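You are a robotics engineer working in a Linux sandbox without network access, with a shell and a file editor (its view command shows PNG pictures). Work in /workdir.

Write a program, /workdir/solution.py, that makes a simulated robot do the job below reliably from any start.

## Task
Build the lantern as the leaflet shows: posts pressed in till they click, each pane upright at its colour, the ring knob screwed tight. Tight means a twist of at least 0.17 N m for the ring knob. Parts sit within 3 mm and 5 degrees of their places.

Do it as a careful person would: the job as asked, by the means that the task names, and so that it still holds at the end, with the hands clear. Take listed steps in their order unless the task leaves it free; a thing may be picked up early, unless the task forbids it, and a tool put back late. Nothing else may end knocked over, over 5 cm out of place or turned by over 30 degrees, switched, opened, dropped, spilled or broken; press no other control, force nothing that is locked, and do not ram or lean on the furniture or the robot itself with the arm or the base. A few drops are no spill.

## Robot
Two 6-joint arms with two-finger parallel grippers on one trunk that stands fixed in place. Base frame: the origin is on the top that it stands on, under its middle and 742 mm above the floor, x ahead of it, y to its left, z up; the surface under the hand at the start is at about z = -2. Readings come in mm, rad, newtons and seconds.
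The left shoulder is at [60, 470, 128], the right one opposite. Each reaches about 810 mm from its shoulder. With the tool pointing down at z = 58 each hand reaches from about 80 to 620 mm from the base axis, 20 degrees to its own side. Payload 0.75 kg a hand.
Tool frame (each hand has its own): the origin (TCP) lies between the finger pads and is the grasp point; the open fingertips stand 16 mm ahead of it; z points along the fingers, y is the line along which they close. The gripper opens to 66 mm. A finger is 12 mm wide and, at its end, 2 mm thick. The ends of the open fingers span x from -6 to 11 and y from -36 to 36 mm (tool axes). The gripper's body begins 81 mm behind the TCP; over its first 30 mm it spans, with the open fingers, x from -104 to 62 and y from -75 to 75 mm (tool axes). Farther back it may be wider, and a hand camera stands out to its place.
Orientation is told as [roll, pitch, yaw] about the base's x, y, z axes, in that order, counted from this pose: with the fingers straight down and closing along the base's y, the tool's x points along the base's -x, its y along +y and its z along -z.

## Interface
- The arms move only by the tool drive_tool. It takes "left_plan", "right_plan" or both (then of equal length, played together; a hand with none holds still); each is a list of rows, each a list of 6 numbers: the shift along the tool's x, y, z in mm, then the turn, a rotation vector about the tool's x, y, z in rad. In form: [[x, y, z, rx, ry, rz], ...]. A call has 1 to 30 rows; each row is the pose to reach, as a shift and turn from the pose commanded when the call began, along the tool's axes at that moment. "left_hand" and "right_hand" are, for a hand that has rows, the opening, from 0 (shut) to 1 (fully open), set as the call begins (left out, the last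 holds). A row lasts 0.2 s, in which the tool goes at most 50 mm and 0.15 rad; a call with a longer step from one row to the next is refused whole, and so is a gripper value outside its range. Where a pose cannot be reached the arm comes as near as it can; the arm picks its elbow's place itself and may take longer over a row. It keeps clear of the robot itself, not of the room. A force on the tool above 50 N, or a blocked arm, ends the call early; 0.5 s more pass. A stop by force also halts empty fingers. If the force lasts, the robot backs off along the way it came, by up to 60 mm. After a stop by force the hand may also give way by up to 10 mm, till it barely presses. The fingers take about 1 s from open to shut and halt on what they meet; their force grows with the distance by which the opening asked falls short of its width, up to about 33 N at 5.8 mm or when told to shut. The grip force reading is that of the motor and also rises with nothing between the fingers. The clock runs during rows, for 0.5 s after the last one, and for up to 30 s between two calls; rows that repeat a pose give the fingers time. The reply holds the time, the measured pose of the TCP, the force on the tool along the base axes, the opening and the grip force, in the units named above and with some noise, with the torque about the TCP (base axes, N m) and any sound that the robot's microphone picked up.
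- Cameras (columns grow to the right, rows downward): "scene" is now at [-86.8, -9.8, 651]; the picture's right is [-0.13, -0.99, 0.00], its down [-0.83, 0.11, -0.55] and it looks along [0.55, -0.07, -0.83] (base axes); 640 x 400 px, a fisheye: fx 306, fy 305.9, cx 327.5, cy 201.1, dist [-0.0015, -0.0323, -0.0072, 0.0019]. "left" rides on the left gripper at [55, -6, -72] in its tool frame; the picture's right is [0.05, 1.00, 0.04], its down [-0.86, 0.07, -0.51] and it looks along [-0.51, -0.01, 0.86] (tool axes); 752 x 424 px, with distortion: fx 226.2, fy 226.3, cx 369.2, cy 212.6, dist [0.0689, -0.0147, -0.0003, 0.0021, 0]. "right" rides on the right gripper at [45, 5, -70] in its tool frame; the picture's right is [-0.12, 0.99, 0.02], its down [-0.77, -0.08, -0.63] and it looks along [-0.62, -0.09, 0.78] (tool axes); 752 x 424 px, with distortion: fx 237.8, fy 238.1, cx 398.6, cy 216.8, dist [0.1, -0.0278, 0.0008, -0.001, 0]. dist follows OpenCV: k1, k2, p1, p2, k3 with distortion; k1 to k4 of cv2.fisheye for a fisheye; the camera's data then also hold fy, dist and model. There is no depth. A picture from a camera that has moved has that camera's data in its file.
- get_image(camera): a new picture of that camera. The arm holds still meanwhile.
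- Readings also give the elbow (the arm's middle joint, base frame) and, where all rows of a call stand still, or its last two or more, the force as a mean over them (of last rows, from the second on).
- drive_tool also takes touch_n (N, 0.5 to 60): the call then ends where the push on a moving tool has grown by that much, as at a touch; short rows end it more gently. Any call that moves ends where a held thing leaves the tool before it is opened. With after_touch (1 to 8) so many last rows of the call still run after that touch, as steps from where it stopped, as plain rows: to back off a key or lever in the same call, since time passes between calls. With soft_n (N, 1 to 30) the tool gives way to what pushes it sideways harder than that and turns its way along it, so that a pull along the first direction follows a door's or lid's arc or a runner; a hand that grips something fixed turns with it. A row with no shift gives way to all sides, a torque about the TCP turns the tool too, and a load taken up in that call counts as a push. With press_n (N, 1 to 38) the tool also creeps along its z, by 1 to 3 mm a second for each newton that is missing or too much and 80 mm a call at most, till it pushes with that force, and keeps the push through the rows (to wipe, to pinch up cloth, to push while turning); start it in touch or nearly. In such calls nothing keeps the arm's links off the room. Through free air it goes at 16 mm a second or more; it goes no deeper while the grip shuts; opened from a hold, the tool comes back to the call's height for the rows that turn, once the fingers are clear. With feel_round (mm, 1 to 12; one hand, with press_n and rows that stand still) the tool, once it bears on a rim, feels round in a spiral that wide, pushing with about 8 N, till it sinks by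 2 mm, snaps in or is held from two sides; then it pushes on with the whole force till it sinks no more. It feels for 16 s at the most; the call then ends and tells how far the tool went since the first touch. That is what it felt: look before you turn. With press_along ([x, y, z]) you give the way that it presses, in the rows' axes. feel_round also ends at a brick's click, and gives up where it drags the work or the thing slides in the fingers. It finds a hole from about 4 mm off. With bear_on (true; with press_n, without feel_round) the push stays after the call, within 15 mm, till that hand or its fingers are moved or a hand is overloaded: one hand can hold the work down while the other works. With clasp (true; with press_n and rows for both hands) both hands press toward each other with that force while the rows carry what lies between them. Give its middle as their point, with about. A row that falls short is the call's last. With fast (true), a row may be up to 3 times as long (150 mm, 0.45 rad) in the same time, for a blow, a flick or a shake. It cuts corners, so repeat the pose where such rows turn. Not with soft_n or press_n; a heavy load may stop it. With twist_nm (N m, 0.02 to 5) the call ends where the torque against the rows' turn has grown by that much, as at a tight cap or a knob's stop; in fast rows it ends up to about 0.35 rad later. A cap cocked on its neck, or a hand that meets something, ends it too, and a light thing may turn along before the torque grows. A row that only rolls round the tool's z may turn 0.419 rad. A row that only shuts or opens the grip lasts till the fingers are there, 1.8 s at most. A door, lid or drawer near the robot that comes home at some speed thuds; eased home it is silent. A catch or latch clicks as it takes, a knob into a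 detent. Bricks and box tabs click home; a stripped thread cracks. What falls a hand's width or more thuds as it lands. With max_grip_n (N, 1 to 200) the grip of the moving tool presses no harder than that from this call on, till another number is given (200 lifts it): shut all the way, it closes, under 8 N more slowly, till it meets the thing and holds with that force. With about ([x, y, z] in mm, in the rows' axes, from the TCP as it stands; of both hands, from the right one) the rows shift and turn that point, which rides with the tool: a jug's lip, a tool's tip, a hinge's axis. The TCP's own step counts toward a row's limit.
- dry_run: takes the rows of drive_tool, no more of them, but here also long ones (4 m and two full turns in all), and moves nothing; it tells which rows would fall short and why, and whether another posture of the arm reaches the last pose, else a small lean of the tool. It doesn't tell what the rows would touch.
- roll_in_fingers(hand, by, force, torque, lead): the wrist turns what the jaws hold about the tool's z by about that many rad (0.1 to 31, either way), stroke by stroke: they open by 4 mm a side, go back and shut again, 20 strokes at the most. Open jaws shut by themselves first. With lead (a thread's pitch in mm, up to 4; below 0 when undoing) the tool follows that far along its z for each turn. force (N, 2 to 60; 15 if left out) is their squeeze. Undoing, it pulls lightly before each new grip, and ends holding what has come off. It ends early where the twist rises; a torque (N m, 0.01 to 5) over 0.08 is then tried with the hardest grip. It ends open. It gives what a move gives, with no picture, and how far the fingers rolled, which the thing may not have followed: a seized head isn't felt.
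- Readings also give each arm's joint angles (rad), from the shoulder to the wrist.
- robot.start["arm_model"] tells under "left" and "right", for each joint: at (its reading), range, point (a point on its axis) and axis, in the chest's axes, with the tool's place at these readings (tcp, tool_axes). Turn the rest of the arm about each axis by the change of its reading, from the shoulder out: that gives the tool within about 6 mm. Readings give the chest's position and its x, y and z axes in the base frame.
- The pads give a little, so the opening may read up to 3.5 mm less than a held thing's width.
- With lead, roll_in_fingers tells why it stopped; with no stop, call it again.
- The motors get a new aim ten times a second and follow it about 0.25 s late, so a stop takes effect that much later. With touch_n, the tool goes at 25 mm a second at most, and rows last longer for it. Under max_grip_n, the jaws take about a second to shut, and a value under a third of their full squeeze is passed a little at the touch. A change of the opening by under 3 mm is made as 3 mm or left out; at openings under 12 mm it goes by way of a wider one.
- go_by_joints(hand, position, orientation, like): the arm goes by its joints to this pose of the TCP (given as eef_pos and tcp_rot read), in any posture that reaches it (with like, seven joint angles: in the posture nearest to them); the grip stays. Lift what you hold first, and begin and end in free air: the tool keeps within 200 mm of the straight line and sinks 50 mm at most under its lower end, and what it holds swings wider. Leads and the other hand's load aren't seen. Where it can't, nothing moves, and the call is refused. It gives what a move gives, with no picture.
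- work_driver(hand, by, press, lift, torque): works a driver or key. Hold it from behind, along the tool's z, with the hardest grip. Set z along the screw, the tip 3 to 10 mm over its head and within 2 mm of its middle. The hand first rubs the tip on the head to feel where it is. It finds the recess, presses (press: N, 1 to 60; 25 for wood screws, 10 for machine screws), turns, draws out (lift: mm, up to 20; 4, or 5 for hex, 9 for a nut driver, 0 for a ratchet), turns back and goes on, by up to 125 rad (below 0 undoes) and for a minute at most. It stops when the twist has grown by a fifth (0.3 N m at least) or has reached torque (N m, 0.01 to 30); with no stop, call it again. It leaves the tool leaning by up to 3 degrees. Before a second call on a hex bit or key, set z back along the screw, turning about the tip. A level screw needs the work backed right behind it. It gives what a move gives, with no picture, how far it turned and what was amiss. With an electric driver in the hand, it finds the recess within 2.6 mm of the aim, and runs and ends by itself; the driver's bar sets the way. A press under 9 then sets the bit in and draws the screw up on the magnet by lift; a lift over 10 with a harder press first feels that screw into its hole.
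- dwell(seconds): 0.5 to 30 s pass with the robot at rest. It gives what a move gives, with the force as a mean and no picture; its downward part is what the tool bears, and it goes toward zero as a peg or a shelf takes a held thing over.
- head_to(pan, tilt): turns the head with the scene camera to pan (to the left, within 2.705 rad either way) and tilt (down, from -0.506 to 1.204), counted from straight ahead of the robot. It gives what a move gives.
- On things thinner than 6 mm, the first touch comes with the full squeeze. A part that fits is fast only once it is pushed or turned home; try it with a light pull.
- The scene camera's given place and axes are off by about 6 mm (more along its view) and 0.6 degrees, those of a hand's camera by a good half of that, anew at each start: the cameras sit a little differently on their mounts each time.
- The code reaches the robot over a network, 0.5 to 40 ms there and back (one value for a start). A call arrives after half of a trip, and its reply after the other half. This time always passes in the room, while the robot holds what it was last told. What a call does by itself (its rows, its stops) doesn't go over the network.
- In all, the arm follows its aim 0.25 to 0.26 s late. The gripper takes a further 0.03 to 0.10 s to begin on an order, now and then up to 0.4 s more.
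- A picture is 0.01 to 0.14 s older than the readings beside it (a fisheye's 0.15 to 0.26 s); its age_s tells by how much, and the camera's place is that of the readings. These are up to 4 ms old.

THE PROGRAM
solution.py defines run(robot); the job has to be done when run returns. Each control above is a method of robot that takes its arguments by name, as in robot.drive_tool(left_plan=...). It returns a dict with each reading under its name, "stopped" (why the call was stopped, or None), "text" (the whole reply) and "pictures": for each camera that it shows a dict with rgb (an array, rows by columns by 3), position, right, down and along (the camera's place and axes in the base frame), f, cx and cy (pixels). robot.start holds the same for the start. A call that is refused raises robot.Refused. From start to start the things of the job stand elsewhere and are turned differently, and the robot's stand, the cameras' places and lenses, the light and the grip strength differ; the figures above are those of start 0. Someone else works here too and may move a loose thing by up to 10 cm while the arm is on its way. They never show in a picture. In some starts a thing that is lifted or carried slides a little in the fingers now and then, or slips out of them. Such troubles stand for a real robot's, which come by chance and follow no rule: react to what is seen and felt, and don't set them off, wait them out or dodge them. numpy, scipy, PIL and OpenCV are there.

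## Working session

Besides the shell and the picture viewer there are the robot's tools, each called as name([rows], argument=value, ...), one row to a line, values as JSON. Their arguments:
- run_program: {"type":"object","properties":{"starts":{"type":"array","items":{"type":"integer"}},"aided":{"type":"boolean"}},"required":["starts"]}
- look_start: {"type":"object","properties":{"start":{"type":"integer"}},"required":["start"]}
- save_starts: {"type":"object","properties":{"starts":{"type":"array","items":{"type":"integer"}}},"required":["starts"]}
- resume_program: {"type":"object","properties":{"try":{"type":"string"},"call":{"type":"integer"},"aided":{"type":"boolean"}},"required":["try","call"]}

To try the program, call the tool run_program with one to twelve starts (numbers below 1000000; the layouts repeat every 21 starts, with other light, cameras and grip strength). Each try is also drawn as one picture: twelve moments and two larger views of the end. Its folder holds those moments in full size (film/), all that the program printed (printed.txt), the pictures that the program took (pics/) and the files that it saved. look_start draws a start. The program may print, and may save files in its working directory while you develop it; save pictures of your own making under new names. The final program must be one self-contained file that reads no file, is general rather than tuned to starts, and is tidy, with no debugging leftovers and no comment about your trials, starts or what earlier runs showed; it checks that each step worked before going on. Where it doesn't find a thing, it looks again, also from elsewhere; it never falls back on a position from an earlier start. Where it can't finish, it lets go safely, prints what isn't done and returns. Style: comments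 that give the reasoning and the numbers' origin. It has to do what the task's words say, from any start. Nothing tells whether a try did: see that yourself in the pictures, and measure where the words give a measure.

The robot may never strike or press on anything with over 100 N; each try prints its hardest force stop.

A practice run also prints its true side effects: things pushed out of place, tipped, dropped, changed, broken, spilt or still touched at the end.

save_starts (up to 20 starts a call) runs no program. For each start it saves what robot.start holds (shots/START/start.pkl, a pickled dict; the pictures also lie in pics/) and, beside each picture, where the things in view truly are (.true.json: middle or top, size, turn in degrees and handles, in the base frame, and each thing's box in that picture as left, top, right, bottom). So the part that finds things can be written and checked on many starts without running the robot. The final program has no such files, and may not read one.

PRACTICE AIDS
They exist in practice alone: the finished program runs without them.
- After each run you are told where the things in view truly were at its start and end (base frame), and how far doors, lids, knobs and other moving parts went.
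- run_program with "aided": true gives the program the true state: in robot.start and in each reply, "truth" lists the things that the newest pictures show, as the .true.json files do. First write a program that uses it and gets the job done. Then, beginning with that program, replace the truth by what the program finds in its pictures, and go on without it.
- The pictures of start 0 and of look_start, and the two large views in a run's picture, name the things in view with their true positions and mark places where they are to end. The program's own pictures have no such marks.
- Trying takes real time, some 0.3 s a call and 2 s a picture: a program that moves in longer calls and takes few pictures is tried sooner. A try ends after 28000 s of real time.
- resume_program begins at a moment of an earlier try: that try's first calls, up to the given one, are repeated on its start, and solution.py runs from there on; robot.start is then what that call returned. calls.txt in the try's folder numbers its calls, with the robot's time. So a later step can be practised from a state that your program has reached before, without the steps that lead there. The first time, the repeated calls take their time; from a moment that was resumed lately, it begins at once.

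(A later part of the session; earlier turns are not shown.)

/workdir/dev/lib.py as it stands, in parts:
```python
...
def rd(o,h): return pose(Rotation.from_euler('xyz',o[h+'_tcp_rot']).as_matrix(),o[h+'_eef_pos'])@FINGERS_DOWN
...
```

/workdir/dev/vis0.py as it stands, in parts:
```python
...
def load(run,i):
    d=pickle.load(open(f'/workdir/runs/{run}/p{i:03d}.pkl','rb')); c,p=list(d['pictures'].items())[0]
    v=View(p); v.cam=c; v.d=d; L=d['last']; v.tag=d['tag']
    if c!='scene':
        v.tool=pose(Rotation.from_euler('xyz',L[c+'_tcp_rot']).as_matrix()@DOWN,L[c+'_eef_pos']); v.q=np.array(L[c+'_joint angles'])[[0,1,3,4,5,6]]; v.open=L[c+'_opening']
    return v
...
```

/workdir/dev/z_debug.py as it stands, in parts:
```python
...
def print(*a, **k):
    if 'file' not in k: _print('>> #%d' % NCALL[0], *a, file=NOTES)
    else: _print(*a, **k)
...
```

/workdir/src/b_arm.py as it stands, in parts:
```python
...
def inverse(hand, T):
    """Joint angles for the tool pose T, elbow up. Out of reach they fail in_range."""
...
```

```bash
cd /workdir && cat dev/z_debug.py dev/lib.py dev/resume.sh dev/build.sh dev/t22.py dev/fake.py dev/runfake.py dev/show.py
```

```text
# ---- DEBUG LAYER ----
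import pickle, time, traceback, zlib, base64
np.set_printoptions(suppress=True, precision=2, linewidth=200)
LOG = dict(pics=[], fits=[], calls=[], marks=[])
NCALL = [0]
def note(*a): print('  #%d' % NCALL[0], *a, file=NOTES); NOTES.flush()
NOTES = open('notes.txt', 'w')
_print = print
def print(*a, **k):
    if 'file' not in k: _print('>> #%d' % NCALL[0], *a, file=NOTES)
    else: _print(*a, **k)
def dump(w, full=False):
    ix = lambda p: w.things.index(p) if isinstance(p, Thing) else p
    return dict(state=w.state.copy(), spread=w.spread.copy() if full else w.spread.astype(np.float32), mounts=w.mounts, joints=dict(w.joints), openings=dict(w.openings),
                things=[dict(name=t.name, parent=ix(t.parent), seat=t.seat, lie=t.lie, known=t.known, home=t.home) for t in w.things])
_call, _snap, _see = Body.call, Body.snap, World.see
def call(self, control, **k):
    r = _call(self, control, **k); NCALL[0] += 1
    LOG['calls'].append((control, k, {a: b for a, b in r.items() if a != 'pictures'}))
    odd = [l for l in r['text'].splitlines() if not l.startswith(('left_', 'right_', 'time', 'chest', 'head', 'left joints', 'right joints', 'stops so far'))]
    if odd and control != 'get_image': note(control, ' / '.join(odd)[:400])
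    return r
def snap(self, camera):
    p = _snap(self, camera); p.index = len(LOG['pics'])
    LOG['pics'].append(dict(call=NCALL[0], world=dump(self.world), pic={k: v for k, v in p.__dict__.items() if k not in ('rgb', 'vivid', 'grains')}, truth=LOG['calls'][-1][2].get('truth')))
    return p
def see(self, picture, thing, *a, **k):
    r = _see(self, picture, thing, *a, **k)
    if r is not None: LOG['fits'].append((getattr(picture, 'index', -1), self.things.index(thing), r, thing.match, thing.count, thing.surprise, thing.fitted))
    if r is False: note('miss', thing.name, 'pic', getattr(picture, 'index', -1), picture.camera, 'm%.2f n%d s%.0f' % (thing.match, thing.count, thing.surprise))
    return r
Body.call, Body.snap, World.see = call, snap, see
def mark(job, name):
    extra = {k: v for k, v in job.__dict__.items() if k in ('aim', 'aim_known', 'lead', 'pan', 'done')}
    LOG['marks'].append(pickle.dumps(dict(name=name, call=NCALL[0], world=dump(job.world, True), extra=extra))); note('MARK', name, 't=%.0f cpu=%.0f' % (job.reading['time'], time.process_time()))
def restore(w, d):
    w.state, w.spread, w.mounts, w.joints, w.openings = d['state'].copy(), d['spread'].astype(float), d['mounts'], dict(d['joints']), dict(d['openings'])
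    for t, e in zip(w.things, d['things']):
        t.__dict__.update(e)
        if isinstance(t.parent, int): t.parent = w.things[t.parent]
def resumed(robot, blob):
    m = pickle.loads(zlib.decompress(base64.b64decode(blob)))
    class R:
        start = dict(robot.dwell(seconds=0.5))
        def __getattr__(s, k): return getattr(robot, k)
    R.start['pictures'] = {c: robot.get_image(camera=c)['pictures'][c] for c in ('left', 'right')}
    job = Job(R()); restore(job.world, m['world']); job.__dict__.update(m['extra']); job.take_in(R.start); NCALL[0] = m['call'] + 3
    return job
def run(robot):
    try: trial(robot)
    except Exception: note(traceback.format_exc()); _print(traceback.format_exc()[-300:])
    finally: pickle.dump(LOG, open('log.pkl', 'wb')); NOTES.close()
import sys,glob,pickle,json,time,os
os.environ['OMP_NUM_THREADS']='1';os.environ['OPENBLAS_NUM_THREADS']='1'
for f in sorted(glob.glob('/workdir/src/[a-y]_*.py')): exec(compile(open(f).read(),f,'exec'))
np.set_printoptions(suppress=True,precision=2,linewidth=200)
cv2.setNumThreads(1)
def rd(o,h): return pose(Rotation.from_euler('xyz',o[h+'_tcp_rot']).as_matrix(),o[h+'_eef_pos'])@FINGERS_DOWN
def oldrun(run):
    D=[pickle.load(open(f,'rb')) for f in sorted(glob.glob(f'/workdir/runs/{run}/p???.pkl'))]
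    mounts={};truth={}
    for h in SIDE:
        M=[inv(rd(d['last'],h))@given_pose(d['pictures'][h]) for d in D if h in d['pictures']]
        mounts[h]=M[0]@from_six(np.median(to_six(inv(M[0])@np.array(M)),0)) if M else shift(50,0,-70)
    P=[]
    for d in D:
        c,p=list(d['pictures'].items())[0];J={h:inverse(h,rd(d['last'],h)) for h in SIDE}
        if c in SIDE: J[c]=inverse(c,given_pose(p)@inv(mounts[c]))
        P.append(Picture(c,p,J,{h:d['last'][h+'_opening'] for h in SIDE}));P[-1].truth=d.get('truth',[])
    return P,mounts
def shot(n):
    d=pickle.load(open(f'/workdir/shots/{n}/start.pkl','rb'));J={h:inverse(h,rd(d,h)) for h in SIDE}
    P={c:Picture(c,p,J,{h:66. for h in SIDE}) for c,p in d['pictures'].items()};tr=[]
    for c in P:
        for t in json.load(open(f'/workdir/shots/{n}/pics/000_{c}.true.json'))['things']:
            if not any(t['name']==u['name'] and t.get('centre')==u.get('centre') for u in tr): tr.append(t)
    return P,{h:inv(rd(d,h))@P[h].given for h in SIDE},tr
def crop(pic,uv,size=(500,380),pad=10,cols=None,gamma=.7,text='',r=1.):
    lo,hi=uv.min(0)-pad,uv.max(0)+pad; c=(lo+hi)/2; k=min(np.array(size)/(hi-lo))*(1 if pic.camera=='scene' else -1)
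    A=np.array([[k,0,size[0]/2-k*c[0]],[0,k,size[1]/2-k*c[1]]]); im=cv2.warpAffine((255*(pic.rgb[...,::-1]/255)**gamma).astype(np.uint8),A,size,flags=cv2.INTER_CUBIC)
    for i,p in enumerate(uv): cv2.circle(im,tuple(np.round((A[:,:2]@p+A[:,2])*16).astype(int)),int(16*r),(255,0,255) if cols is None else cols[i],-1,cv2.LINE_AA,4)
    cv2.putText(im,text,(4,14),0,.45,(0,255,255),1)
    return im
def overlay(w,pic,th,T=None,**k):
    T,s=T or w.relation(pic,th,w.state)[:2];P,n=w.visible_edges(pic,th,T,s)
    if len(P)<2: P=th.shape.points
    return crop(pic,pic.project(apply(T,P*s)),**k)
def grid(ims,cols=3,name='a'):
    ims=list(ims)
    while len(ims)%cols: ims.append(ims[0]*0)
    cv2.imwrite(f'/workdir/v/{name}.png',np.vstack([np.hstack(ims[r:r+cols]) for r in range(0,len(ims),cols)]))
def from_truth(w,tr,dv=doubt(.7,.3,.3,.7)):
    s=[t for t in tr if t['name']=='lantern base'][0]['size'][0]/156;out=[]
    for t in tr:
        n=t['name'];lie=np.eye(4);d=dv
        if n=='lantern base': f=base_shape;a=()
        elif n=='lantern candle': f=candle_shape;a=()
        elif n.endswith(' pane'): f=pane_shape;a=();lie=shift(z=8);d=doubt(1.5,.5,1.5,1)
        elif n=='top frame': f=frame_shape;a=()
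        elif n=='copper roof': f=roof_shape;a=()
        elif n=='corner post': f=post_shape;a=();lie=shift(z=24)
        elif n=='ring knob': f=knob_shape;a=();lie=shift(z=17.3)@shift(y=24)@turn(x=106*DEG);d=doubt(3,1,2,3)
        elif n=='post holder': f=holder_shape;a=(100,40,24)
        elif n=='pane holder': f=holder_shape;a=(88,60,30)
        else: continue
        th=w.add(n,f(*a));th.make=(f,a);w.put(th,None,standing(*t['centre'][:2],0,t['yaw']*DEG),d,lie);out.append(th)
    w.state[SCALE]=s;w.spread[0,0]=.003**2;w.state[TABLE]=[t for t in tr if t['name']=='lantern base'][0]['foot_top_z'][0];w.spread[1,1]=.3
    return out
def note(*a): print('  #',*a)
def mark(*a): pass
def restore(w, d):
    w.state, w.spread, w.mounts, w.joints, w.openings = d['state'].copy(), d['spread'].astype(float), d['mounts'], dict(d['joints']), dict(d['openings'])
    for t, e in zip(w.things, d['things']):
        t.__dict__.update(e)
        if isinstance(t.parent, int): t.parent = w.things[t.parent]
class Run:
    def __init__(s,name):
        from fake import Fake
        s.dir=sorted(glob.glob(f'/workdir/runs/{name}'))[-1];s.L=pickle.load(open(s.dir+'/log.pkl','rb'));s.j=Job(Fake(0));s.w=s.j.world
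        s.marks=[pickle.loads(m) for m in s.L['marks']]
    def at(s,i):
        m=s.marks[i];restore(s.w,m['world']);s.j.__dict__.update(m['extra'])
        for h in SIDE: s.j.robot.T[h]=s.j.aim[h];s.j.robot.o[h]=s.w.openings[h]
        return s.j
    def pic(s,i):
        e=s.L['pics'][i];p=Picture.__new__(Picture);p.__dict__.update(e['pic']);restore(s.w,e['world'])
        p.rgb=cv2.imread(sorted(glob.glob(s.dir+'/pics/*.png'),key=lambda f:int(os.path.basename(f).split('_')[0]))[i-len(s.L['pics'])])[...,::-1].astype(np.float32);p.vivid=2.2*p.rgb-1.4*p.rgb.mean(axis=2,keepdims=True);p.grains={};p.call=e['call']
        return p
    def bycall(s,c): return [i for i,e in enumerate(s.L['pics']) if e['call']<=c][-1]
#!/bin/bash
# resume.sh RUN CALL trial.py : builds a solution whose trial gets the job as it was at the mark with that call number
cd /workdir; python - "$1" "$2" > /tmp/blob.py <<'P'
import sys,pickle,zlib,base64
L=pickle.load(open(f'/workdir/runs/{sys.argv[1]}/log.pkl','rb'))
m=[m for m in L['marks'] if pickle.loads(m)['call']==int(sys.argv[2])][-1]
print('BLOB=%r'%base64.b64encode(zlib.compress(m)))
P
dev/build.sh /tmp/blob.py $3
#!/bin/bash
# build.sh [trial.py]  -> solution.py
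cd /workdir; cat src/[a-z]_*.py > solution.py
if [ -n "$1" ]; then cat dev/z_debug.py "$@" >> solution.py; else sed -i '/^ *note(/d; /^ *mark(/d; /# DEV$/d' solution.py; fi
python -m py_compile solution.py && wc -l solution.py
from lib import *
from fake import Fake
NAMES={'lantern base':'base','lantern candle':'candle','top frame':'frame','copper roof':'roof','ring knob':'knob','post holder':'post_holder','pane holder':'pane_holder'}
def staged(n,cls=None):
    R=Fake(n);j=(cls or Scout)(R);w=j.world;tr=shot(n)[2]
    b=[t for t in tr if t['name']=='lantern base'][0];w.state[SCALE]=b['size'][0]/156;w.state[TABLE]=b['foot_top_z'][0]
    for t in tr:
        if t['name'] in NAMES:
            th=getattr(j,NAMES[t['name']]);w.put(th,None,standing(*t['centre'][:2],0,t['yaw']*DEG),np.ones(6)*1e-3,th.kind.lies[0] if th.kind else np.eye(4))
        if t['name']=='lantern leaflet': w.put(j.leaflet,None,standing(*t['centre'][:2],0,t['yaw']*DEG)@shift(y=-105),np.zeros(6))
    for p in j.posts+j.panes: p.known=p.parent.known
    for t in tr:
        if t['name'].endswith(' pane'):
            p=min(j.panes,key=lambda p:norm(place_of(w.pose(p))[:2]-t['centre'][:2]));p.name=t['name'];p.home=PANE_SEATS[t['name'].split()[0]]
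    for h in SIDE: R.T[h]=shift(290, SHOULDER[h][1, 3], 340) @ aimed();j.aim[h]=R.T[h]
    j.take_in(R.rep())
    return j
if __name__=='__main__':
  for n in range(21):
    j=staged(n);w=j.world;B=w.pose(j.base);o=[]
    for p,S in zip(j.posts,POST_SEATS): p.home=S
    for p in j.posts+[j.candle]+j.panes+[j.frame,j.roof,j.knob]:
        if not p.known or p.home is None: o.append(' ?? ');continue
        k=p.kind;r=[]
        for h in SIDE:
            sp=Space(w,h,min(66,k.width*w.scale+k.spare),[p],alone=True)
            a=ease(sp,k,w.pose(p),LIFT).max(0);b=ease(sp,k,w.on(j.base,p.home),k.rise).max(0);r.append((np.minimum(a,b).max(),h[0],a,b))
        best=max(r,key=lambda x:x[0])
        o.append('%s%d '%(best[1],min(best[0],9)) if best[0]>0 else ''.join(x[1] for x in r if x[2].max()>0)+'>'+''.join(x[1] for x in r if x[3].max()>0))
        if p is j.knob: o.append(' '.join(''.join('%d'%min(v,9) if v>0 else '.' for v in x[2]) for x in r)+' top %d %d'%(r[0][3][0],r[1][3][0]))
        w.put(p,j.base,p.home,np.zeros(6))
    print('%2d %4d %4d %3d'%(n,*B[:2,3],wrap(yaw_of(B),np.pi/2)/DEG),' '.join('%-4s'%x for x in o))
# a kinematic stand-in for the robot, to catch plain bugs: pictures are stale, fits are assumed right
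from lib import *
import lib
class Fake:
    class Refused(Exception): pass
    def __init__(s,n):
        s.start=pickle.load(open(f'/workdir/shots/{n}/start.pkl','rb'));s.T={h:rd(s.start,h) for h in SIDE};s.o={h:66. for h in SIDE};s.n=0;s.rows=0;s.width=lambda h:0
    def rep(s):
        s.n+=1;r={k:v for k,v in s.start.items() if k!='pictures'};r['text']=''
        for h in SIDE: r[h+'_eef_pos']=place_of(s.T[h]);r[h+'_tcp_rot']=Rotation.from_matrix((s.T[h]@FINGERS_DOWN)[:3,:3]).as_euler('xyz');r[h+'_opening']=s.o[h]
        return r
    def drive_tool(s,**k):
        for h in SIDE:
            if h+'_plan' in k:
                P=from_six(np.vstack([np.zeros(6),k[h+'_plan']]));d,a=gap(P[:-1],P[1:]);s.rows+=len(d)
                assert d.max()<50 and a.max()<.15 and len(d)<=30,(d.max(),a.max())
                s.T[h]=s.T[h]@P[-1]
                if h+'_hand' in k: s.o[h]=max(66*k[h+'_hand'],s.width(h))
        return s.rep()
    def go_by_joints(s,hand,position,orientation,like): s.T[hand]=pose(Rotation.from_euler('xyz',orientation).as_matrix(),position)@FINGERS_DOWN;return s.rep()
    def __getattr__(s,k): return lambda **a:s.rep()
    def get_image(s,camera):
        s.n+=1;d=dict(s.start['pictures'][camera])
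        if camera in SIDE: T=s.T[camera]@inv(rd(s.start,camera))@given_pose(d);d.update(position=T[:3,3],right=T[:3,0],down=T[:3,1],along=T[:3,2])
        return dict(text='',pictures={camera:d})
# runs the built solution against the kinematic stand-in
import sys
from t22 import *
n=int(sys.argv[1]);J=staged(n,Job);J.survey=J.name_panes=lambda:None
World.see=lambda *a,**k:True
J.robot.width=lambda h:min([t for t in J.world.known() if t.kind],key=lambda t:t.shape.distance(place_of(inv(J.world.pose(t))@J.world.tool(h)@shift(z=10))/J.world.scale)).kind.width*J.world.scale-1
Job=lambda r:J
exec(open(sys.argv[2]).read());t=time.time();trial(J.robot);print(J.robot.n,'calls',time.time()-t)
# show.py RUN [name] call call ... : pictures with the fitted edges; a name zooms in on that thing; -call shows it bare
from lib import *
r=Run(sys.argv[1]);A=sys.argv[2:];name=None;ims=[]
if not A[0].lstrip('-').isdigit(): name=A.pop(0)
size=(500,380) if name or len(A)>4 else (752,424)
for c in A:
    i=r.bycall(abs(int(c)));p=r.pic(i);uv=[];cols=[];zoom=None;txt=f'{p.call} {p.camera}'
    for k,ok,m,n,s,(T,sc) in {f[1]:f[1:] for f in r.L['fits'] if f[0]==i}.values():
        th=r.w.things[k]
        if th.shape is None: continue
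        P,_=r.w.visible_edges(p,th,T,sc);u=p.project(apply(T,P*sc));uv+=list(u);cols+=[(0,255,0) if ok else (0,0,255)]*len(u);txt+=f' {th.name[:6]} {m:.2f}'
        if name and name in th.name and len(u): zoom=u
    if name and zoom is None:
        th=[t for t in r.w.known() if name in t.name]
        if th: zoom=np.clip(p.project(apply(inv(r.w.camera(p))@r.w.pose(th[0]),th[0].shape.points*r.w.scale)),0,p.size)
    if zoom is None: zoom=np.array([[10,10],p.size-10.])
    lo,hi=zoom.min(0)-(20 if name else 10),zoom.max(0)+(20 if name else 10); ce=(lo+hi)/2; k=min(np.array(size)/(hi-lo))*(1 if p.camera=='scene' else -1)
    M=np.array([[k,0,size[0]/2-k*ce[0]],[0,k,size[1]/2-k*ce[1]]]); im=cv2.warpAffine((255*(p.rgb[...,::-1]/255)**.7).astype(np.uint8),M,size,flags=cv2.INTER_CUBIC)
    if int(c)>0:
        for u,col in zip(uv,cols): cv2.circle(im,tuple(np.round((M[:,:2]@u+M[:,2])*16).astype(int)),14,col,-1,cv2.LINE_AA,4)
    cv2.putText(im,txt,(4,14),0,.45,(0,255,255),1);ims.append(im)
grid(ims,min(len(ims),3 if size[0]==500 else 2))
```

```bash
cd /workdir && sed -n 115,247p src/c_shapes.py && cat src/f_find.py
```

```text
        shape.loop(apply(T @ shift(POST_PITCH, POST_PITCH), oblong(socket, socket, top)), 3)
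        shape.spot(colour, apply(T, vector(72, [-22, 0, 22], top)))
        shape.spot("slate", apply(T, [[48, 0, top], [42, 42, top]]))
    shape.circle(shift(z=top + RING_HEIGHT), RING_RADIUS, 20)
    shape.circle(shift(z=top + RING_HEIGHT), bore, 20)
    shape.solid(disc(RING_RADIUS, top), disc(RING_RADIUS, top + RING_HEIGHT))
    return shape


def post_shape(half=10.0, core=5.0, groove=2.6, mouth=4.3, lead=4.0, chamfer=1.5, pin=3.4):
    shape, top = Shape(), POST_HEIGHT
    for T in turn(z=QUARTERS):
        shape.line(*apply(T, [[half, half, 0], [half, half, top]]), 22)
        shape.line(*apply(T, [[core, core, chamfer - TENON], [core, core, 0]]), 4)
        shape.line(*apply(T, [[core, -core, chamfer - TENON], [core, core, chamfer - TENON]]), 3)
        for side in (-1, 1):
            shape.line(*apply(T, [[half, side * groove, 0], [half, side * groove, top - lead]]), 9)
            shape.line(*apply(T, [[half, side * groove, 0], [half, side * half, 0]]), 2)
            shape.line(*apply(T, [[half, side * mouth, top], [half, side * half, top]]), 2)
    shape.line([0, 0, top], [0, 0, top + PIN - chamfer], 4, pin)
    shape.circle(shift(z=top + PIN), pin - chamfer, 6)
    shape.solid(box(half, half, 0, top))
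    shape.solid(box(core, core, chamfer - TENON, 0), oblong(core - chamfer, core - chamfer, -TENON))
    shape.solid(disc(pin, top, 8), disc(pin, top + PIN - chamfer, 8), disc(pin - chamfer, top + PIN, 8))
    shape.spot("shaded wood", vector(0, 0, np.linspace(20, 135, 4)))
    return shape


def pane_shape(half=2.0):
    shape = Shape()
    shape.block(PANE_HALF, half, 0, PANE_HEIGHT, 2, 18, 18)
    shape.solid(box(PANE_HALF, half, 0, PANE_HEIGHT))
    return shape


def frame_shape(half=75.0, inner=50.4, hole=4.1):
    shape = Shape()
    shape.block(half, half, 0, FRAME_HEIGHT, 12, 12, 2)
    shape.block(inner, inner, 0, FRAME_HEIGHT, 8, 8, 0)
    for T in turn(z=QUARTERS):
        for z in (0, FRAME_HEIGHT):
            shape.circle(T @ shift(POST_PITCH, POST_PITCH, z), hole, 6)
        shape.solid(apply(T @ shift((half + inner) / 2), box((half - inner) / 2, half, 0, FRAME_HEIGHT)))
        shape.spot("wood", apply(T, vector(63, [-40, -14, 14, 40], FRAME_HEIGHT)))
        shape.spot("table", apply(T, [[25, 25, 0], [96, 0, 0]]))
    return shape


def candle_shape(chamfer=2.3):
    shape = Shape()
    shape.drum(CANDLE_RADIUS, chamfer, CANDLE_HEIGHT - chamfer, 28, 12)
    shape.solid(disc(CANDLE_RADIUS - chamfer, 0), disc(CANDLE_RADIUS - chamfer, CANDLE_HEIGHT))
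    shape.spot("wax", np.vstack([disc(13, CANDLE_HEIGHT, 6), disc(10, 25, 3)]))
    return shape


def roof_shape(half=80.0, eaves=3.0, crown=20.0, ridge=45.3, chimney=17.0, stud=2.9, plug=50.0):
    shape = Shape()
    foot, head = oblong(half, half, ROOF_PLUG + eaves), oblong(crown, crown, ridge)
    shape.loop(oblong(half, half, ROOF_PLUG), 14)
    shape.loop(foot, 14)
    shape.loop(head, 3)
    for a, b in zip(foot, head):
        shape.line(a, b, 8)
    shape.solid(oblong(half, half, ROOF_PLUG), foot, head)
    shape.drum(chimney, ridge, ROOF_TOP, 14, 5)
    shape.drum(stud, ROOF_TOP, STUD_TOP, 6, 3)
    shape.block(plug, plug, 0, ROOF_PLUG, 6, 6, 2)
    shape.solid(box(plug, plug, 0, ROOF_PLUG))
    shape.spot("copper", np.vstack([oblong(68, 68, 18), disc(68, 18, 4), disc(40, 38, 8)]))
    shape.spot("table", disc(104, 0, 4))
    return shape


def knob_shape(neck=7.0, neck_top=21.0, ring_middle=35.2, ring=16.8, wire=2.4):
    shape, ring_pose = Shape(), shift(z=ring_middle) @ turn(x=np.pi / 2)
    shape.drum(NUT_RADIUS, 0, NUT_HEIGHT, 20, 6)
    shape.solid(disc(NUT_RADIUS - 1, NUT_HEIGHT), disc(neck, neck_top))
    shape.circle(shift(z=neck_top), neck, 8)
    shape.circle(ring_pose, ring, 22, wire)
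    shape.spot("brass", np.vstack([disc(7, 7, 5), apply(ring_pose, disc(ring, 0, 6))]))
    shape.spot("table", [[0, 0, ring_middle], [26, 0, 10], [-26, 0, 10]])
    return shape


def holder_shape(half_x, half_y, height):
    shape = Shape()
    shape.block(half_x, half_y, 0, height, 9, 14, 2)
    shape.solid(box(half_x, half_y, 0, height))
    x, y = combinations(np.linspace(8 - half_x, half_x - 8, 5), [8 - half_y, half_y - 8])
    shape.spot("pine", vector(x, y, height))
    shape.spot("table", vector(1.3 * x, y * (half_y + 25) / (half_y - 8), 0))
    return shape


def fingers_shape(opening):
    """The straight edges of both fingers that their own camera sees, and the fingers' bulk."""
    shape = Shape()
    for side in (-1, 1):
        def at(*points):
            return (np.array(points) + [0, opening / 2, 0]) * [1, side, 1]
        tip = at((8.2, 0, 16.3), (-1.7, 0, 16.3), (8.2, 2, 16.3), (-1.7, 2, 16.3))
        knee = at((16, 5, -34), (-20, 5, -34), (18.4, 24.2, -34), (-20, 24.2, -34))
        bulge = at(*itertools.product((24, -25), (6.5, 27.5), (-41,)), *itertools.product((25, -33), (7, 28), (-70,)))
        shape.line(*at((8.17, 2.05, 16.3), (17.5, 22.3, -29.8)), 14)
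        shape.line(*at((-2.3, 0.1, 14.4), (-25.5, 6.7, -49.3)), 14)
        shape.line(*at((8.17, -0.1, 16.3), (-2.3, -0.1, 16.4)), 5)
        shape.solid(tip, knee)
        shape.solid(knee, bulge)
    return shape


def leaflet_shape(half=210.0, depth=193.0, height=266.0):
    """The board leans back along y. Its size varies apart from the kit's, so its solid is made larger."""
    shape = Shape()
    shape.loop(np.array([[half, 0, 0], [-half, 0, 0], [-half, depth, height], [half, depth, height]]), 20)
    shape.solid(oblong(half + 20, depth / 2 + 12, 0) + [0, depth / 2, 0], oblong(half + 20, 8, height + 18) + [0, depth + 8, 0])
    x, up = combinations(np.linspace(15 - half, half - 15, 6), np.linspace(0.08, 0.8, 4))
    shape.spot("paper", vector(x, up * depth, up * height))
    shape.spot("table", vector(np.linspace(-half, half, 8), -15, 0))
    return shape


def stand_shape():
    """The robot's foot and the two arms' plates and turrets, in the base frame."""
    shape = Shape()
    shape.solid(disc(56, -10), disc(56, 45))
    for shoulder in SHOULDER.values():
        shape.solid(box(150, 102, -10, 20) + [12, shoulder[1, 3], 0])
        shape.solid(box(112, 55, 0, 80) + [3, shoulder[1, 3], 0])
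    return shape


# ----------------------------------------------------------------------------
# Finding a thing anywhere on the table, by its colours and then its edges
# ----------------------------------------------------------------------------

# Each material's redness, yellowness and brightness as logarithms of ratios, less the table's.
# Taken against the table they hardly change with the light or the camera.
TINTS = {"table": (0, 0, 0), "slate": (0.15, -0.09, -0.08), "wood": (0.44, 0.32, 0.03),
         "shaded wood": (0.46, 0.44, -0.6), "pine": (0.34, 0.3, 0.22), "copper": (0.51, 0.4, 0.1),
         "brass": (0.31, 0.58, 0.12), "wax": (0.22, 0.22, 0.68), "paper": (0.2, -0.01, 0.5),
         "red": (0.92, 0.5, 0.13), "green": (-0.12, 0.21, 0.32), "blue": (-0.14, -0.42, 0.45),
         "yellow": (0.34, 0.79, 0.42)}
TABLE_AREA = (-260, 660), (-760, 600)  # all that the arms can reach


def log_colours(rgb):
    red, green, blue = np.moveaxis(np.log(rgb + 12), -1, 0)
    return vector(red - green, (red + green) / 2 - blue, (red + green + blue) / 3)


def hue_votes(rgb):
    """How many of the pixels have the hue of each of the four colours; the base's slate is grey."""
    chroma = log_colours(rgb)[:, :2]
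    hues = unit([np.subtract(TINTS[colour], TINTS["slate"])[:2] for colour in COLOURS])
    return np.sum((unit(chroma) @ hues.T > np.cos(20 * DEG)) & (norm(chroma) > 0.2)[:, None], axis=0)


def tints(world, picture):
    """The picture's colours in the terms of TINTS."""
    image = log_colours(cv2.GaussianBlur(picture.rgb, (0, 0), 0.7))
    ground = vector(*combinations(np.arange(-50, 500, 15), np.arange(-500, 500, 15)), world.table)
    in_camera = apply(inv(world.camera(picture)), ground)
    seen = picture.shows(in_camera) & ~world.hidden(picture, ground)
    values = sample(image, picture.project(in_camera[seen])[None])[0] if seen.any() else image.reshape(-1, 3)
    return image - np.median(values[values[:, 0] <= np.percentile(values[:, 0], 75)], axis=0)


def likeness(values, material):
    """From 0 to 1, how like the material the colours are. Strong colours vary more than pale ones."""
    tint = np.array(TINTS[material])
    width = np.array([0.07, 0.09, 0.4]) + np.array([0.09, 0.12, 0]) * norm(tint[:2])
    return np.exp(-0.5 * np.sum(((values - tint) / width) ** 2, axis=-1)).astype(np.float32)


def merged(parts):
    """One shape to search for, out of (shape, pose) pairs."""
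    whole = Shape()
    for shape, T in parts:
        sharp = shape.radii == 0
        whole.edge(apply(T, shape.points[sharp]), shape.ways[sharp] @ T[:3, :3].T)
        for radius in set(shape.radii[shape.radii > 0]):
            whole.edge(apply(T, shape.points[shape.radii == radius]), shape.ways[shape.radii == radius] @ T[:3, :3].T, radius)
        for material, points in shape.spots.items():
            whole.spot(material, apply(T, points))
    return whole


def unexplained(world, picture):
    """A mask that is zero where known things show."""
    mask = np.ones(picture.rgb.shape[:2], np.float32)
    for thing in world.known():
        corners = apply(inv(world.camera(picture)) @ world.pose(thing), thing.shape.corners * world.scale)
        if thing.scaled and np.all(corners[:, 2] > 10):
            cv2.fillConvexPoly(mask, cv2.convexHull(picture.project(corners).round().astype(np.int32)), 0)
    return mask


def likely_seats(world, picture, shape, scale, period, area=TABLE_AREA):
    """Where on the table the shape may stand: (colour score, edge score, pose), the likeliest first.

    It looks the same after a turn by the period. With no period, its y axis points away from the robot.
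    """
    image, mask = tints(world, picture), unexplained(world, picture)
    maps = {material: likeness(image, material) * mask for material in shape.spots}
    to_camera = inv(world.camera(picture)) @ shift(z=world.table)
    chosen = RANDOM.permutation(len(shape.points))[:200]

    def colour_score(seats, blur):
        T = to_camera @ standing(seats[:, 0], seats[:, 1], 0, seats[:, 2])
        means = [sample(cv2.GaussianBlur(maps[material], (0, 0), blur), picture.project(apply(T, points * scale))).mean(axis=1)
                 for material, points in shape.spots.items()]
        return np.exp(np.mean(np.log(np.array(means) + 0.01), axis=0))  # all its colours have to be there

    def edge_score(seats, blur):
        T = to_camera @ standing(seats[:, 0], seats[:, 1], 0, seats[:, 2])
        points = shape.outline(place_of(inv(T[0])) / scale)[chosen] * scale
        pixels = picture.project(apply(T, points))
        along = unit(picture.project(apply(T, points + shape.ways[chosen])) - pixels)
        return -np.mean(np.sum(sample(picture.grain(blur), pixels) * doubled(along), axis=2), axis=1)

    extent = norm(shape.points[:, :2]).max()
    step = 12 if extent > 60 else 7
    ground = vector(*combinations(np.arange(*area[0], step), np.arange(*area[1], step)), 0)
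    ground = ground[picture.shows(apply(to_camera, ground))]
    if not len(ground):
        return []
    blur = float(np.clip(0.3 * step * picture.focal[0] / np.median(norm(apply(to_camera, ground))), 1, 6))
    if period is None:
        period, ground[:, 2] = 1.6, np.arctan2(-ground[:, 0], ground[:, 1]) - 0.8
    layers = [ground + [0, 0, yaw] for yaw in np.arange(0, period, 2 * step / extent)]
    seats, scores = np.vstack(layers), np.concatenate([colour_score(layer, blur) for layer in layers])
    seats, scores = seats[np.argsort(-scores)[:8000]], np.sort(scores)[::-1][:8000]
    scores *= np.concatenate([edge_score(seats[i:i + 1000], 3) for i in range(0, len(seats), 1000)])
    found = []
    for _ in range(16):
        seat = seats[np.argmax(scores)]
        near = (norm(seats[:, :2] - seat[:2]) < 1.8 * step) & (abs(wrap(seats[:, 2] - seat[2], period)) < 3 * step / extent)
        scores[near] = -1
        for share, blur in ((1, 2.5), (0.7, 2), (0.5, 1.5), (0.3, 1.5), (0.2, 1), (0.1, 1)):
            tries = np.vstack([seat, seat + RANDOM.normal(size=(60, 3)) * share * step * np.array([0.6, 0.6, 1 / extent])])
            colour, edge = colour_score(tries, 0.6 * blur), edge_score(tries, blur)
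            best = np.argmax(colour * edge)
            seat = tries[best]
        found.append((colour[best], edge[best], standing(seat[0], seat[1], 0, seat[2])))
    return sorted(found, key=lambda entry: -entry[0] * entry[1])
```

```bash
cd /workdir/dev && cat > t25.py <<'E'
from lib import *
L=pickle.load(open('/workdir/runs/017_start5/log.pkl','rb'))
for i,(c,k,r) in enumerate(L['calls']):
    if c=='get_image' or i>75: continue
    if 'left_plan' in k or k.get('hand')=='left': continue
    odd=[l for l in r['text'].splitlines() if not l.startswith(('left_', 'right_', 'time', 'chest', 'head', 'left joints', 'right joints', 'stops so far'))]
    print(i+583,c[:5],np.array(r['right_joint angles'])[[0,1,3,4,5,6]],inverse('right',rd(r,'right'))[5].round(2),'tw' if 'twist_nm' in k else '',' '.join(odd)[:150])
print([k for k in r])
E
python t25.py
```

```text
585 drive [-0.03 -0.37  1.55  0.07  1.96 -0.07] -0.07  
586 drive [ 1.19 -0.04  1.39  0.1   1.77 -1.92] -1.91  
587 drive [ 1.19  0.12  1.16  0.06  1.85 -3.06] -3.06  right hand out of reach, approached as far as the arm can: row 13 (row 13: joint 6 at its end (1 is at the shoulder); short by 3.0 mm and 0.035 rad)
589 drive [ 1.19  0.09  1.36  0.05  1.68 -3.06] -3.06  
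595 drive [ 1.2   0.09  1.38  0.06  1.67 -3.06] -3.06  right hand out of reach, approached as far as the arm can: row 2 (row 2: joint 6 at its end (1 is at the shoulder); short by 3.0 mm and 0.017 rad)
596 go_by [ 1.16  0.09  1.37 -3.04 -1.67 -0.04] 3.11  
597 go_by [ 1.16  0.09  1.37 -3.04 -1.67 -0.02] 3.12  
598 go_by [ 1.16  0.09  1.37 -3.04 -1.68 -0.02] 3.13  
599 go_by [ 1.17  0.09  1.37 -3.04 -1.68 -0.01] 3.14  
600 go_by [ 1.17  0.09  1.38 -3.04 -1.68 -0.01] 3.14  
601 go_by [ 1.17  0.09  1.38 -3.04 -1.68 -0.01] 3.14  
602 drive [ 1.16  0.09  1.38 -3.04 -1.67 -0.01] 3.14  
603 drive [ 1.15  0.1   1.37 -3.04 -1.67  3.03] -0.11  right hand out of reach, approached as far as the arm can: row 24 (row 24: joint 4, 6 at its end (1 is at the shoulder); short by 2.0 mm and 0.157 rad
604 drive [ 1.15  0.1   1.37 -3.04 -1.67  3.03] -0.11  right hand out of reach, approached as far as the arm can: row 1 (row 1: joint 4, 6 at its end (1 is at the shoulder); short by 1.0 mm and 0.14 rad)
605 drive [ 1.15  0.1   1.37 -3.04 -1.67  3.03] -0.11 tw right hand out of reach, approached as far as the arm can: row 1 (row 1: joint 4, 6 at its end (1 is at the shoulder); short by 1.0 mm and 0.105 rad)
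606 drive [ 1.15  0.1   1.37 -3.04 -1.67  3.03] -0.11 tw right hand out of reach, approached as far as the arm can: row 1 (row 1: joint 4, 6 at its end (1 is at the shoulder); short by 1.0 mm and 0.105 rad)
607 drive [ 1.15  0.1   1.37 -3.03 -1.67  3.03] -0.11 tw right hand out of reach, approached as far as the arm can: row 1 (row 1: joint 4, 6 at its end (1 is at the shoulder); short by 1.0 mm and 0.105 rad)
608 drive [ 1.14  0.09  1.37 -3.02 -1.67  2.96] -0.18  
609 drive [ 1.13  0.09  1.37 -3.01 -1.68  2.96] -0.18  
612 drive [ 1.16  0.09  1.36 -3.04 -1.7   0.49] -2.65  
613 drive [ 1.15  0.07  1.38 -3.04 -1.67 -0.08] 3.06  
614 go_by [ 1.17  0.09  1.37 -3.04 -1.67 -0.01] 3.13  
615 go_by [ 1.17  0.09  1.37 -3.04 -1.67 -0.01] 3.13  
616 go_by [ 1.17  0.09  1.38 -3.04 -1.67 -0.01] 3.13  
617 go_by [ 1.17  0.09  1.38 -3.04 -1.67 -0.01] 3.14  
618 go_by [ 1.17  0.09  1.38 -3.04 -1.67 -0.01] 3.14  
619 go_by [ 1.17  0.09  1.38 -3.04 -1.67 -0.01] 3.14  
620 drive [ 1.16  0.09  1.38 -3.04 -1.67 -0.  ] 3.14  
621 drive [ 1.16  0.09  1.37 -3.04 -1.68  3.03] -0.11  right hand out of reach, approached as far as the arm can: row 24 (row 24: joint 4, 6 at its end (1 is at the shoulder); short by 2.0 mm and 0.157 rad
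622 drive [ 1.15  0.09  1.37 -3.04 -1.68  3.03] -0.11  right hand out of reach, approached as far as the arm can: row 1 (row 1: joint 4, 6 at its end (1 is at the shoulder); short by 1.0 mm and 0.14 rad)
623 drive [ 1.15  0.09  1.37 -3.03 -1.68  3.03] -0.11 tw right hand out of reach, approached as far as the arm can: row 1 (row 1: joint 4, 6 at its end (1 is at the shoulder); short by 1.0 mm and 0.105 rad)
624 drive [ 1.15  0.09  1.37 -3.03 -1.68  3.03] -0.11 tw right hand out of reach, approached as far as the arm can: row 1 (row 1: joint 4, 6 at its end (1 is at the shoulder); short by 1.0 mm and 0.105 rad)
625 drive [ 1.15  0.09  1.37 -3.03 -1.68  3.03] -0.11 tw right hand out of reach, approached as far as the arm can: row 1 (row 1: joint 4, 6 at its end (1 is at the shoulder); short by 2.0 mm and 0.105 rad)
626 drive [ 1.13  0.09  1.37 -3.01 -1.68  2.96] -0.18  
627 drive [ 1.12  0.09  1.37 -3.   -1.68  2.96] -0.19  
630 drive [ 1.15  0.09  1.37 -3.04 -1.69  0.51] -2.63  
631 drive [ 1.15  0.08  1.38 -3.04 -1.67 -0.01] 3.13  
632 go_by [ 1.19  0.09  1.37  0.04  1.67 -3.06] -3.06  
633 go_by [ 1.18  0.1   1.37  0.06  1.67 -3.06] -3.06  
634 go_by [ 1.16  0.09  1.38 -3.04 -1.67  0.04] -3.1  
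635 go_by [ 1.19  0.09  1.38  0.05  1.67 -3.05] -3.05  
636 go_by [ 1.18  0.09  1.38  0.06  1.67 -3.06] -3.06  
637 go_by [ 1.18  0.09  1.38 -3.04 -1.66  0.04] -3.1  
638 drive [ 1.18  0.09  1.38 -3.04 -1.67  0.04] -3.1  
639 drive [ 1.18  0.1   1.38 -3.02 -1.67  0.03] -3.11  
640 drive [ 1.18  0.1   1.37 -3.02 -1.67  1.06] -2.08 tw 
641 drive [ 1.15  0.1   1.37 -3.03 -1.66  2.11] -1.03 tw 
642 drive [ 1.15  0.1   1.37 -3.03 -1.66  3.03] -0.11 tw right hand out of reach, approached as far as the arm can: row 9 (row 9: joint 4, 6 at its end (1 is at the shoulder); short by 1.0 mm and 0.105 rad)
643 drive [ 1.11  0.1   1.36 -3.02 -1.66  2.91] -0.23  
644 drive [ 1.1   0.1   1.36 -3.01 -1.67  2.9 ] -0.24  
647 drive [ 1.12  0.08  1.38 -3.04 -1.67  2.92] -0.22  
648 go_by [ 1.18  0.09  1.38  0.05  1.66 -0.07] -0.06  
649 go_by [ 1.17  0.09  1.38  0.06  1.67 -0.07] -0.07  
650 go_by [ 1.17  0.09  1.37  0.06  1.67 -0.07] -0.07  
651 go_by [ 1.17  0.09  1.37  0.06  1.68 -0.07] -0.07  
652 go_by [ 1.17  0.09  1.37  0.06  1.67 -0.08] -0.08  
653 drive [ 1.15  0.09  1.37  0.06  1.67 -0.08] -0.08  
654 drive [ 1.15  0.09  1.37  0.06  1.67 -0.08] -0.08  
655 drive [1.14 0.09 1.37 0.05 1.68 0.96] 0.96 tw 
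656 drive [1.15 0.09 1.37 0.05 1.69 2.  ] 2.0 tw 
657 drive [1.16 0.09 1.37 0.05 1.68 3.03] 3.03 tw 
658 drive [1.16 0.09 1.37 0.05 1.69 3.03] 3.03  
['stopped', 'text', 'time', 'left_eef_pos', 'left_tcp_rot', 'left_contact_force', 'left_wrist_torque', 'left_opening', 'left_grip_force', 'left_joint angles', 'left_elbow', 'right_eef_pos', 'right_tcp_rot', 'right_contact_force', 'right_wrist_torque', 'right_opening', 'right_grip_force', 'right_joint angles', 'right_elbow', 'chest position', 'chest axes', 'head pan, tilt', 'stops so far']
```

```bash
cd /workdir && tail -42 runs/017_start5/notes.txt | cut -c1-260; ls runs/017_start5; cat runs/017_start5/*.json 2>/dev/null | head -30; sed -n 1,114p src/c_shapes.py | grep -n "def \|^[A-Z_, ]* = "
```

```text
  #760 turn True None 1.0281580439924463 [-0.6 -0.9  1.6] [0.01, -0.05, 0.17] [204.5, -117.3, 248.0]
  #761 drive_tool stopped in row 9 (right hand): the torque grew by the amount asked; the commanded pose is now the measured one
  #761 turn False stopped in row 9 (right hand): the torque grew by the amount asked; the commanded pose is now the measured one 0.9864391692881422 [1.7 3.6 3.6] [-0.09, 0.05, 0.02] [202.7, -114.1, 247.6]
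  #761 MARK stopped t=1273 cpu=7
  #762 time: 1274.4
left_eef_pos: [262.4, -75.4, 247.8]
left_tcp_rot: [0.346, -1.206, -2.815]
left_contact_force: [-2.2, 2.4, -0.5]
left_mean force: [-2.42, 2.59, -0.71]
left_wrist_torque: [0.07, -0.08, 0.06]
left_opening: 66.0
left_grip_force: 0.0
left_joint angles: [0.887, 0.754, 0.0, 0.785, 1.227, 1.573, -1.669]
left_elbow: [216.9, 276.9, 305.9]
right_eef_pos: [202.8, -114.1, 247.7]
right_tcp_rot: [-0.04, 0.061, -1.054]
right_contact_force: [1.6, 1.6, 4.0]
right_mean force: [1.13, 2.91, 3.93]
right_wrist_torque: [-0.01, -0.05, 0.06]
right_opening: 21.9
right_grip_force: 33.5
right_joint angles: [1.15, 0.08, 0.0, 1.407, 0.073, 1.649, 2.208]
right_elbow: [94.1, -393.9, 422.1]
chest position: [-0.0, -0.1, 128.1]
chest axes: [[1.0, 0.0, 0.0], [0.0, 1.0, 0.0], [0.0, 0.0, 1.0]]
head pan, tilt: [-0.002, 0.981]
  #763 more 2.210065753334785 2.22215935471603 [1.54 2.59 3.97] [-0.05, -0.03, 0.1]
  #764 more 2.210413501600713 2.2321593547160297 [1.91 3.2  4.26] [-0.09, 0.03, 0.15]
  #765 more 2.2193452575564536 2.24215935471603 [ 0.27 -0.66  1.22] [0.51, -0.06, 0.23]
  #766 more 2.2225810823179404 2.2521593547160297 [-1.33 -4.5  -7.26] [0.53, -0.32, 0.25]
  #767 more 2.223435127708299 2.26215935471603 [ 0.62  0.75 -2.69] [0.19, -0.21, 0.34]
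  #768 drive_tool stopped in row 3 (right hand): the force on the tool passed its limit at 50 N (the readings are from after the stop); the commanded pose is now the measured one
  #768 more 2.228766075508523 2.228766075508523 [ 0.44 -0.3  -3.13] [-0.06, -0.01, -0.02]
  #769 more 2.2307647207895887 2.238766075508523 [-0.41 -1.79 -3.7 ] [0.22, -0.05, 0.05]
  #770 more 2.232738025809212 2.248766075508523 [-0.65 -2.18 -4.55] [0.23, -0.35, 0.14]
  #772 miss ring knob pic 25 left m0.46 n24 s9
  #772 miss ring knob pic 26 right m0.32 n56 s4
  #772 miss ring knob pic 25 left m0.48 n25 s5
  #772 miss ring knob pic 26 right m0.40 n57 s3
  #772 miss ring knob pic 25 left m0.50 n24 s1
  #772 miss ring knob pic 26 right m0.41 n58 s1
  #772 knob [[0.05 0.05 0.49]] 115.4850051800532 171.56817482009072
calls.txt
film
film.png
log.pkl
notes.txt
pics
printed.txt
solution.py
14:    def __init__(self):
18:    def edge(self, points, ways, radius=0.0):
24:    def line(self, a, b, count, radius=0.0):
27:    def loop(self, corners, *counts):
31:    def circle(self, T, size, count, radius=0.0):
35:    def solid(self, *corners):
40:    def block(self, half_x, half_y, low, high, along_y, along_x, along_z):
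47:    def drum(self, radius, low, high, around, along):
53:    def spot(self, colour, points):
56:    def outline(self, eye):
64:    def hides(self, points, eye, margin):
75:    def distance(self, points):
80:def oblong(half_x, half_y, z):
84:def disc(radius, z, count=16):
89:def box(half_x, half_y, low, high):
93:COLOURS = ("red", "green", "blue", "yellow")  # of the base's sides, anticlockwise from its x axis
94:BASE_TOP, POST_PITCH, RING_RADIUS, RING_HEIGHT = 24.0, 60.0, 25.0, 10.0
95:TENON, POST_HEIGHT, PIN = 14.0, 150.0, 10.0
96:PANE_HALF, PANE_HEIGHT = 54.4, 148.0
97:FRAME_HEIGHT = 14.0
98:CANDLE_RADIUS, CANDLE_HEIGHT = 20.0, 70.0
99:ROOF_PLUG, ROOF_TOP, STUD_TOP = 7.0, 69.3, 80.0
100:NUT_RADIUS, NUT_HEIGHT = 13.7, 13.2
103:def base_shape(half=78.0, strip=35.0, strip_from=66.0, strip_drop=11.7, socket=5.3, bore=21.0):
```

```bash
cd /workdir && grep -E "turn |grip |knob \[" runs/017_start5/notes.txt | tail -36 | cut -c1-200; cat runs/017_start5/printed.txt | head; cd dev; python show.py 017_start5 knob -771 -772 -752 -753 && echo ok; grep -n "get_image" ../runs/017_start5/calls.txt | tail -6
```

```text
  #676 knob [[-0.08 -0.09  3.56]] -65.56531887490397 174.2258462246248
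  #683 grip 25.3 [-0.27  0.37  5.02] [0.29, -0.17, -0.03] -0.8898716786253349
  #684 turn True None 1.0406102730089946 [ 2.7  4.9 10. ] [-0.14, 0.11, 0.03] [204.2, -116.2, 251.6]
  #685 turn True None 1.0414596987033204 [1.4 0.4 5. ] [-0.13, 0.13, 0.03] [204.3, -116.5, 251.5]
  #686 turn True None 1.0374844202260176 [-0.1 -0.6  5.6] [0.11, -0.18, 0.0] [204.0, -116.6, 251.4]
  #690 knob [[0.12 0.17 2.89]] 113.99180767817236 174.26401462311475
  #695 grip 25.3 [-0.31 -0.08  1.42] [0.02, -0.2, 0.03] -0.8751330432399218
  #696 turn True None 1.037151379912154 [-0.1  0.9  3.5] [-0.05, -0.06, 0.03] [203.7, -117.3, 252.4]
  #697 turn True None 1.039096496409058 [-0.6 -2.1  0.1] [0.3, -0.1, 0.05] [203.8, -117.4, 252.3]
  #698 turn True None 1.0413086594976955 [-1.6 -3.8 -0.1] [0.38, -0.28, 0.04] [203.8, -117.2, 252.2]
  #702 knob [[-0.08 -0.07  2.51]] -65.24178359167698 174.4388962888956
  #708 grip 25.3 [1.02 2.88 7.16] [0.19, -0.16, -0.02] -0.8958129179943485
  #709 turn True None 1.0428268203661115 [0.4 1.4 3.8] [-0.15, -0.03, 0.04] [204.0, -117.6, 252.1]
  #710 turn True None 1.0401663324218915 [-2.1 -2.1  0.3] [0.22, -0.12, 0.01] [204.1, -117.6, 252.0]
  #711 turn True None 1.0390255802707948 [-1.1 -3.2  1.8] [0.35, -0.23, 0.02] [203.8, -117.7, 251.8]
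  #715 knob [[0.03 0.06 2.03]] 115.3006459296928 174.49010523939236
  #721 grip 25.3 [ 2.07  4.09 10.26] [-0.26, 0.33, 0.06] -0.9030388701914877
  #722 turn True None 1.0387648998411239 [2.  5.1 9.1] [-0.15, 0.11, 0.03] [203.9, -117.3, 250.9]
  #723 turn True None 1.0386962066427905 [0.5 1.1 6.7] [0.11, 0.03, 0.04] [204.0, -117.5, 250.7]
  #724 turn True None 1.033867640649297 [-0.8 -3.   1. ] [0.14, -0.11, 0.04] [204.1, -117.5, 250.5]
  #728 knob [[-0.02  0.04  1.32]] -65.16662191420792 174.43488263629385
  #733 grip 25.3 [0.45 1.03 4.09] [-0.14, 0.24, 0.04] -0.8917727206752079
  #734 turn True None 1.0435465689055319 [ 1.2 -0.7  0.3] [0.03, -0.09, 0.06] [203.7, -117.9, 250.7]
  #735 turn True None 1.0386890577062937 [-0.5  0.2  0.9] [-0.02, 0.0, 0.04] [203.7, -118.0, 250.6]
  #736 turn True None 1.0373105752349965 [1.6 3.6 6.6] [-0.06, -0.05, 0.04] [203.9, -117.8, 250.4]
  #740 knob [[ 0.06 -0.02  0.89]] 115.65568111901254 174.47475601688302
  #745 grip 25.3 [1.68 4.18 6.2 ] [-0.09, -0.05, 0.01] -0.9202145707320899
  #746 turn True None 1.0389562941813164 [0.9 1.1 3.6] [0.23, 0.04, 0.04] [203.8, -117.3, 248.1]
  #747 turn True None 1.0340057421753515 [-0.6  2.   2.6] [0.34, -0.02, 0.04] [204.2, -117.7, 247.9]
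  #748 turn True None 1.0376480223058637 [-1.2 -2.6  0.9] [0.25, 0.04, -0.02] [204.7, -118.0, 247.2]
  #752 knob [[-0.05 -0.05  0.41]] -66.08571359297626 173.38619299306944
  #758 grip 25.3 [-0.71 -0.98  3.58] [0.21, -0.16, 0.0] -0.8735672436283515
  #759 turn True None 1.0378429503838635 [1.4 0.9 3.2] [-0.11, 0.08, 0.09] [204.8, -116.8, 248.2]
  #760 turn True None 1.0281580439924463 [-0.6 -0.9  1.6] [0.01, -0.05, 0.17] [204.5, -117.3, 248.0]
  #761 turn False stopped in row 9 (right hand): the torque grew by the amount asked; the commanded pose is now the measured one 0.9864391692881422 [1.7 3.6 3.6] [-0.09, 0.05, 0.02] [202.7, -114.1, 24
  #772 knob [[0.05 0.05 0.49]] 115.4850051800532 171.56817482009072
ok
739:739 1227.7 s get_image
740:740 1227.7 s get_image
751:751 1247.9 s get_image
752:752 1248.0 s get_image
771:771 1283.7 s get_image
772:772 1283.8 s get_image
```

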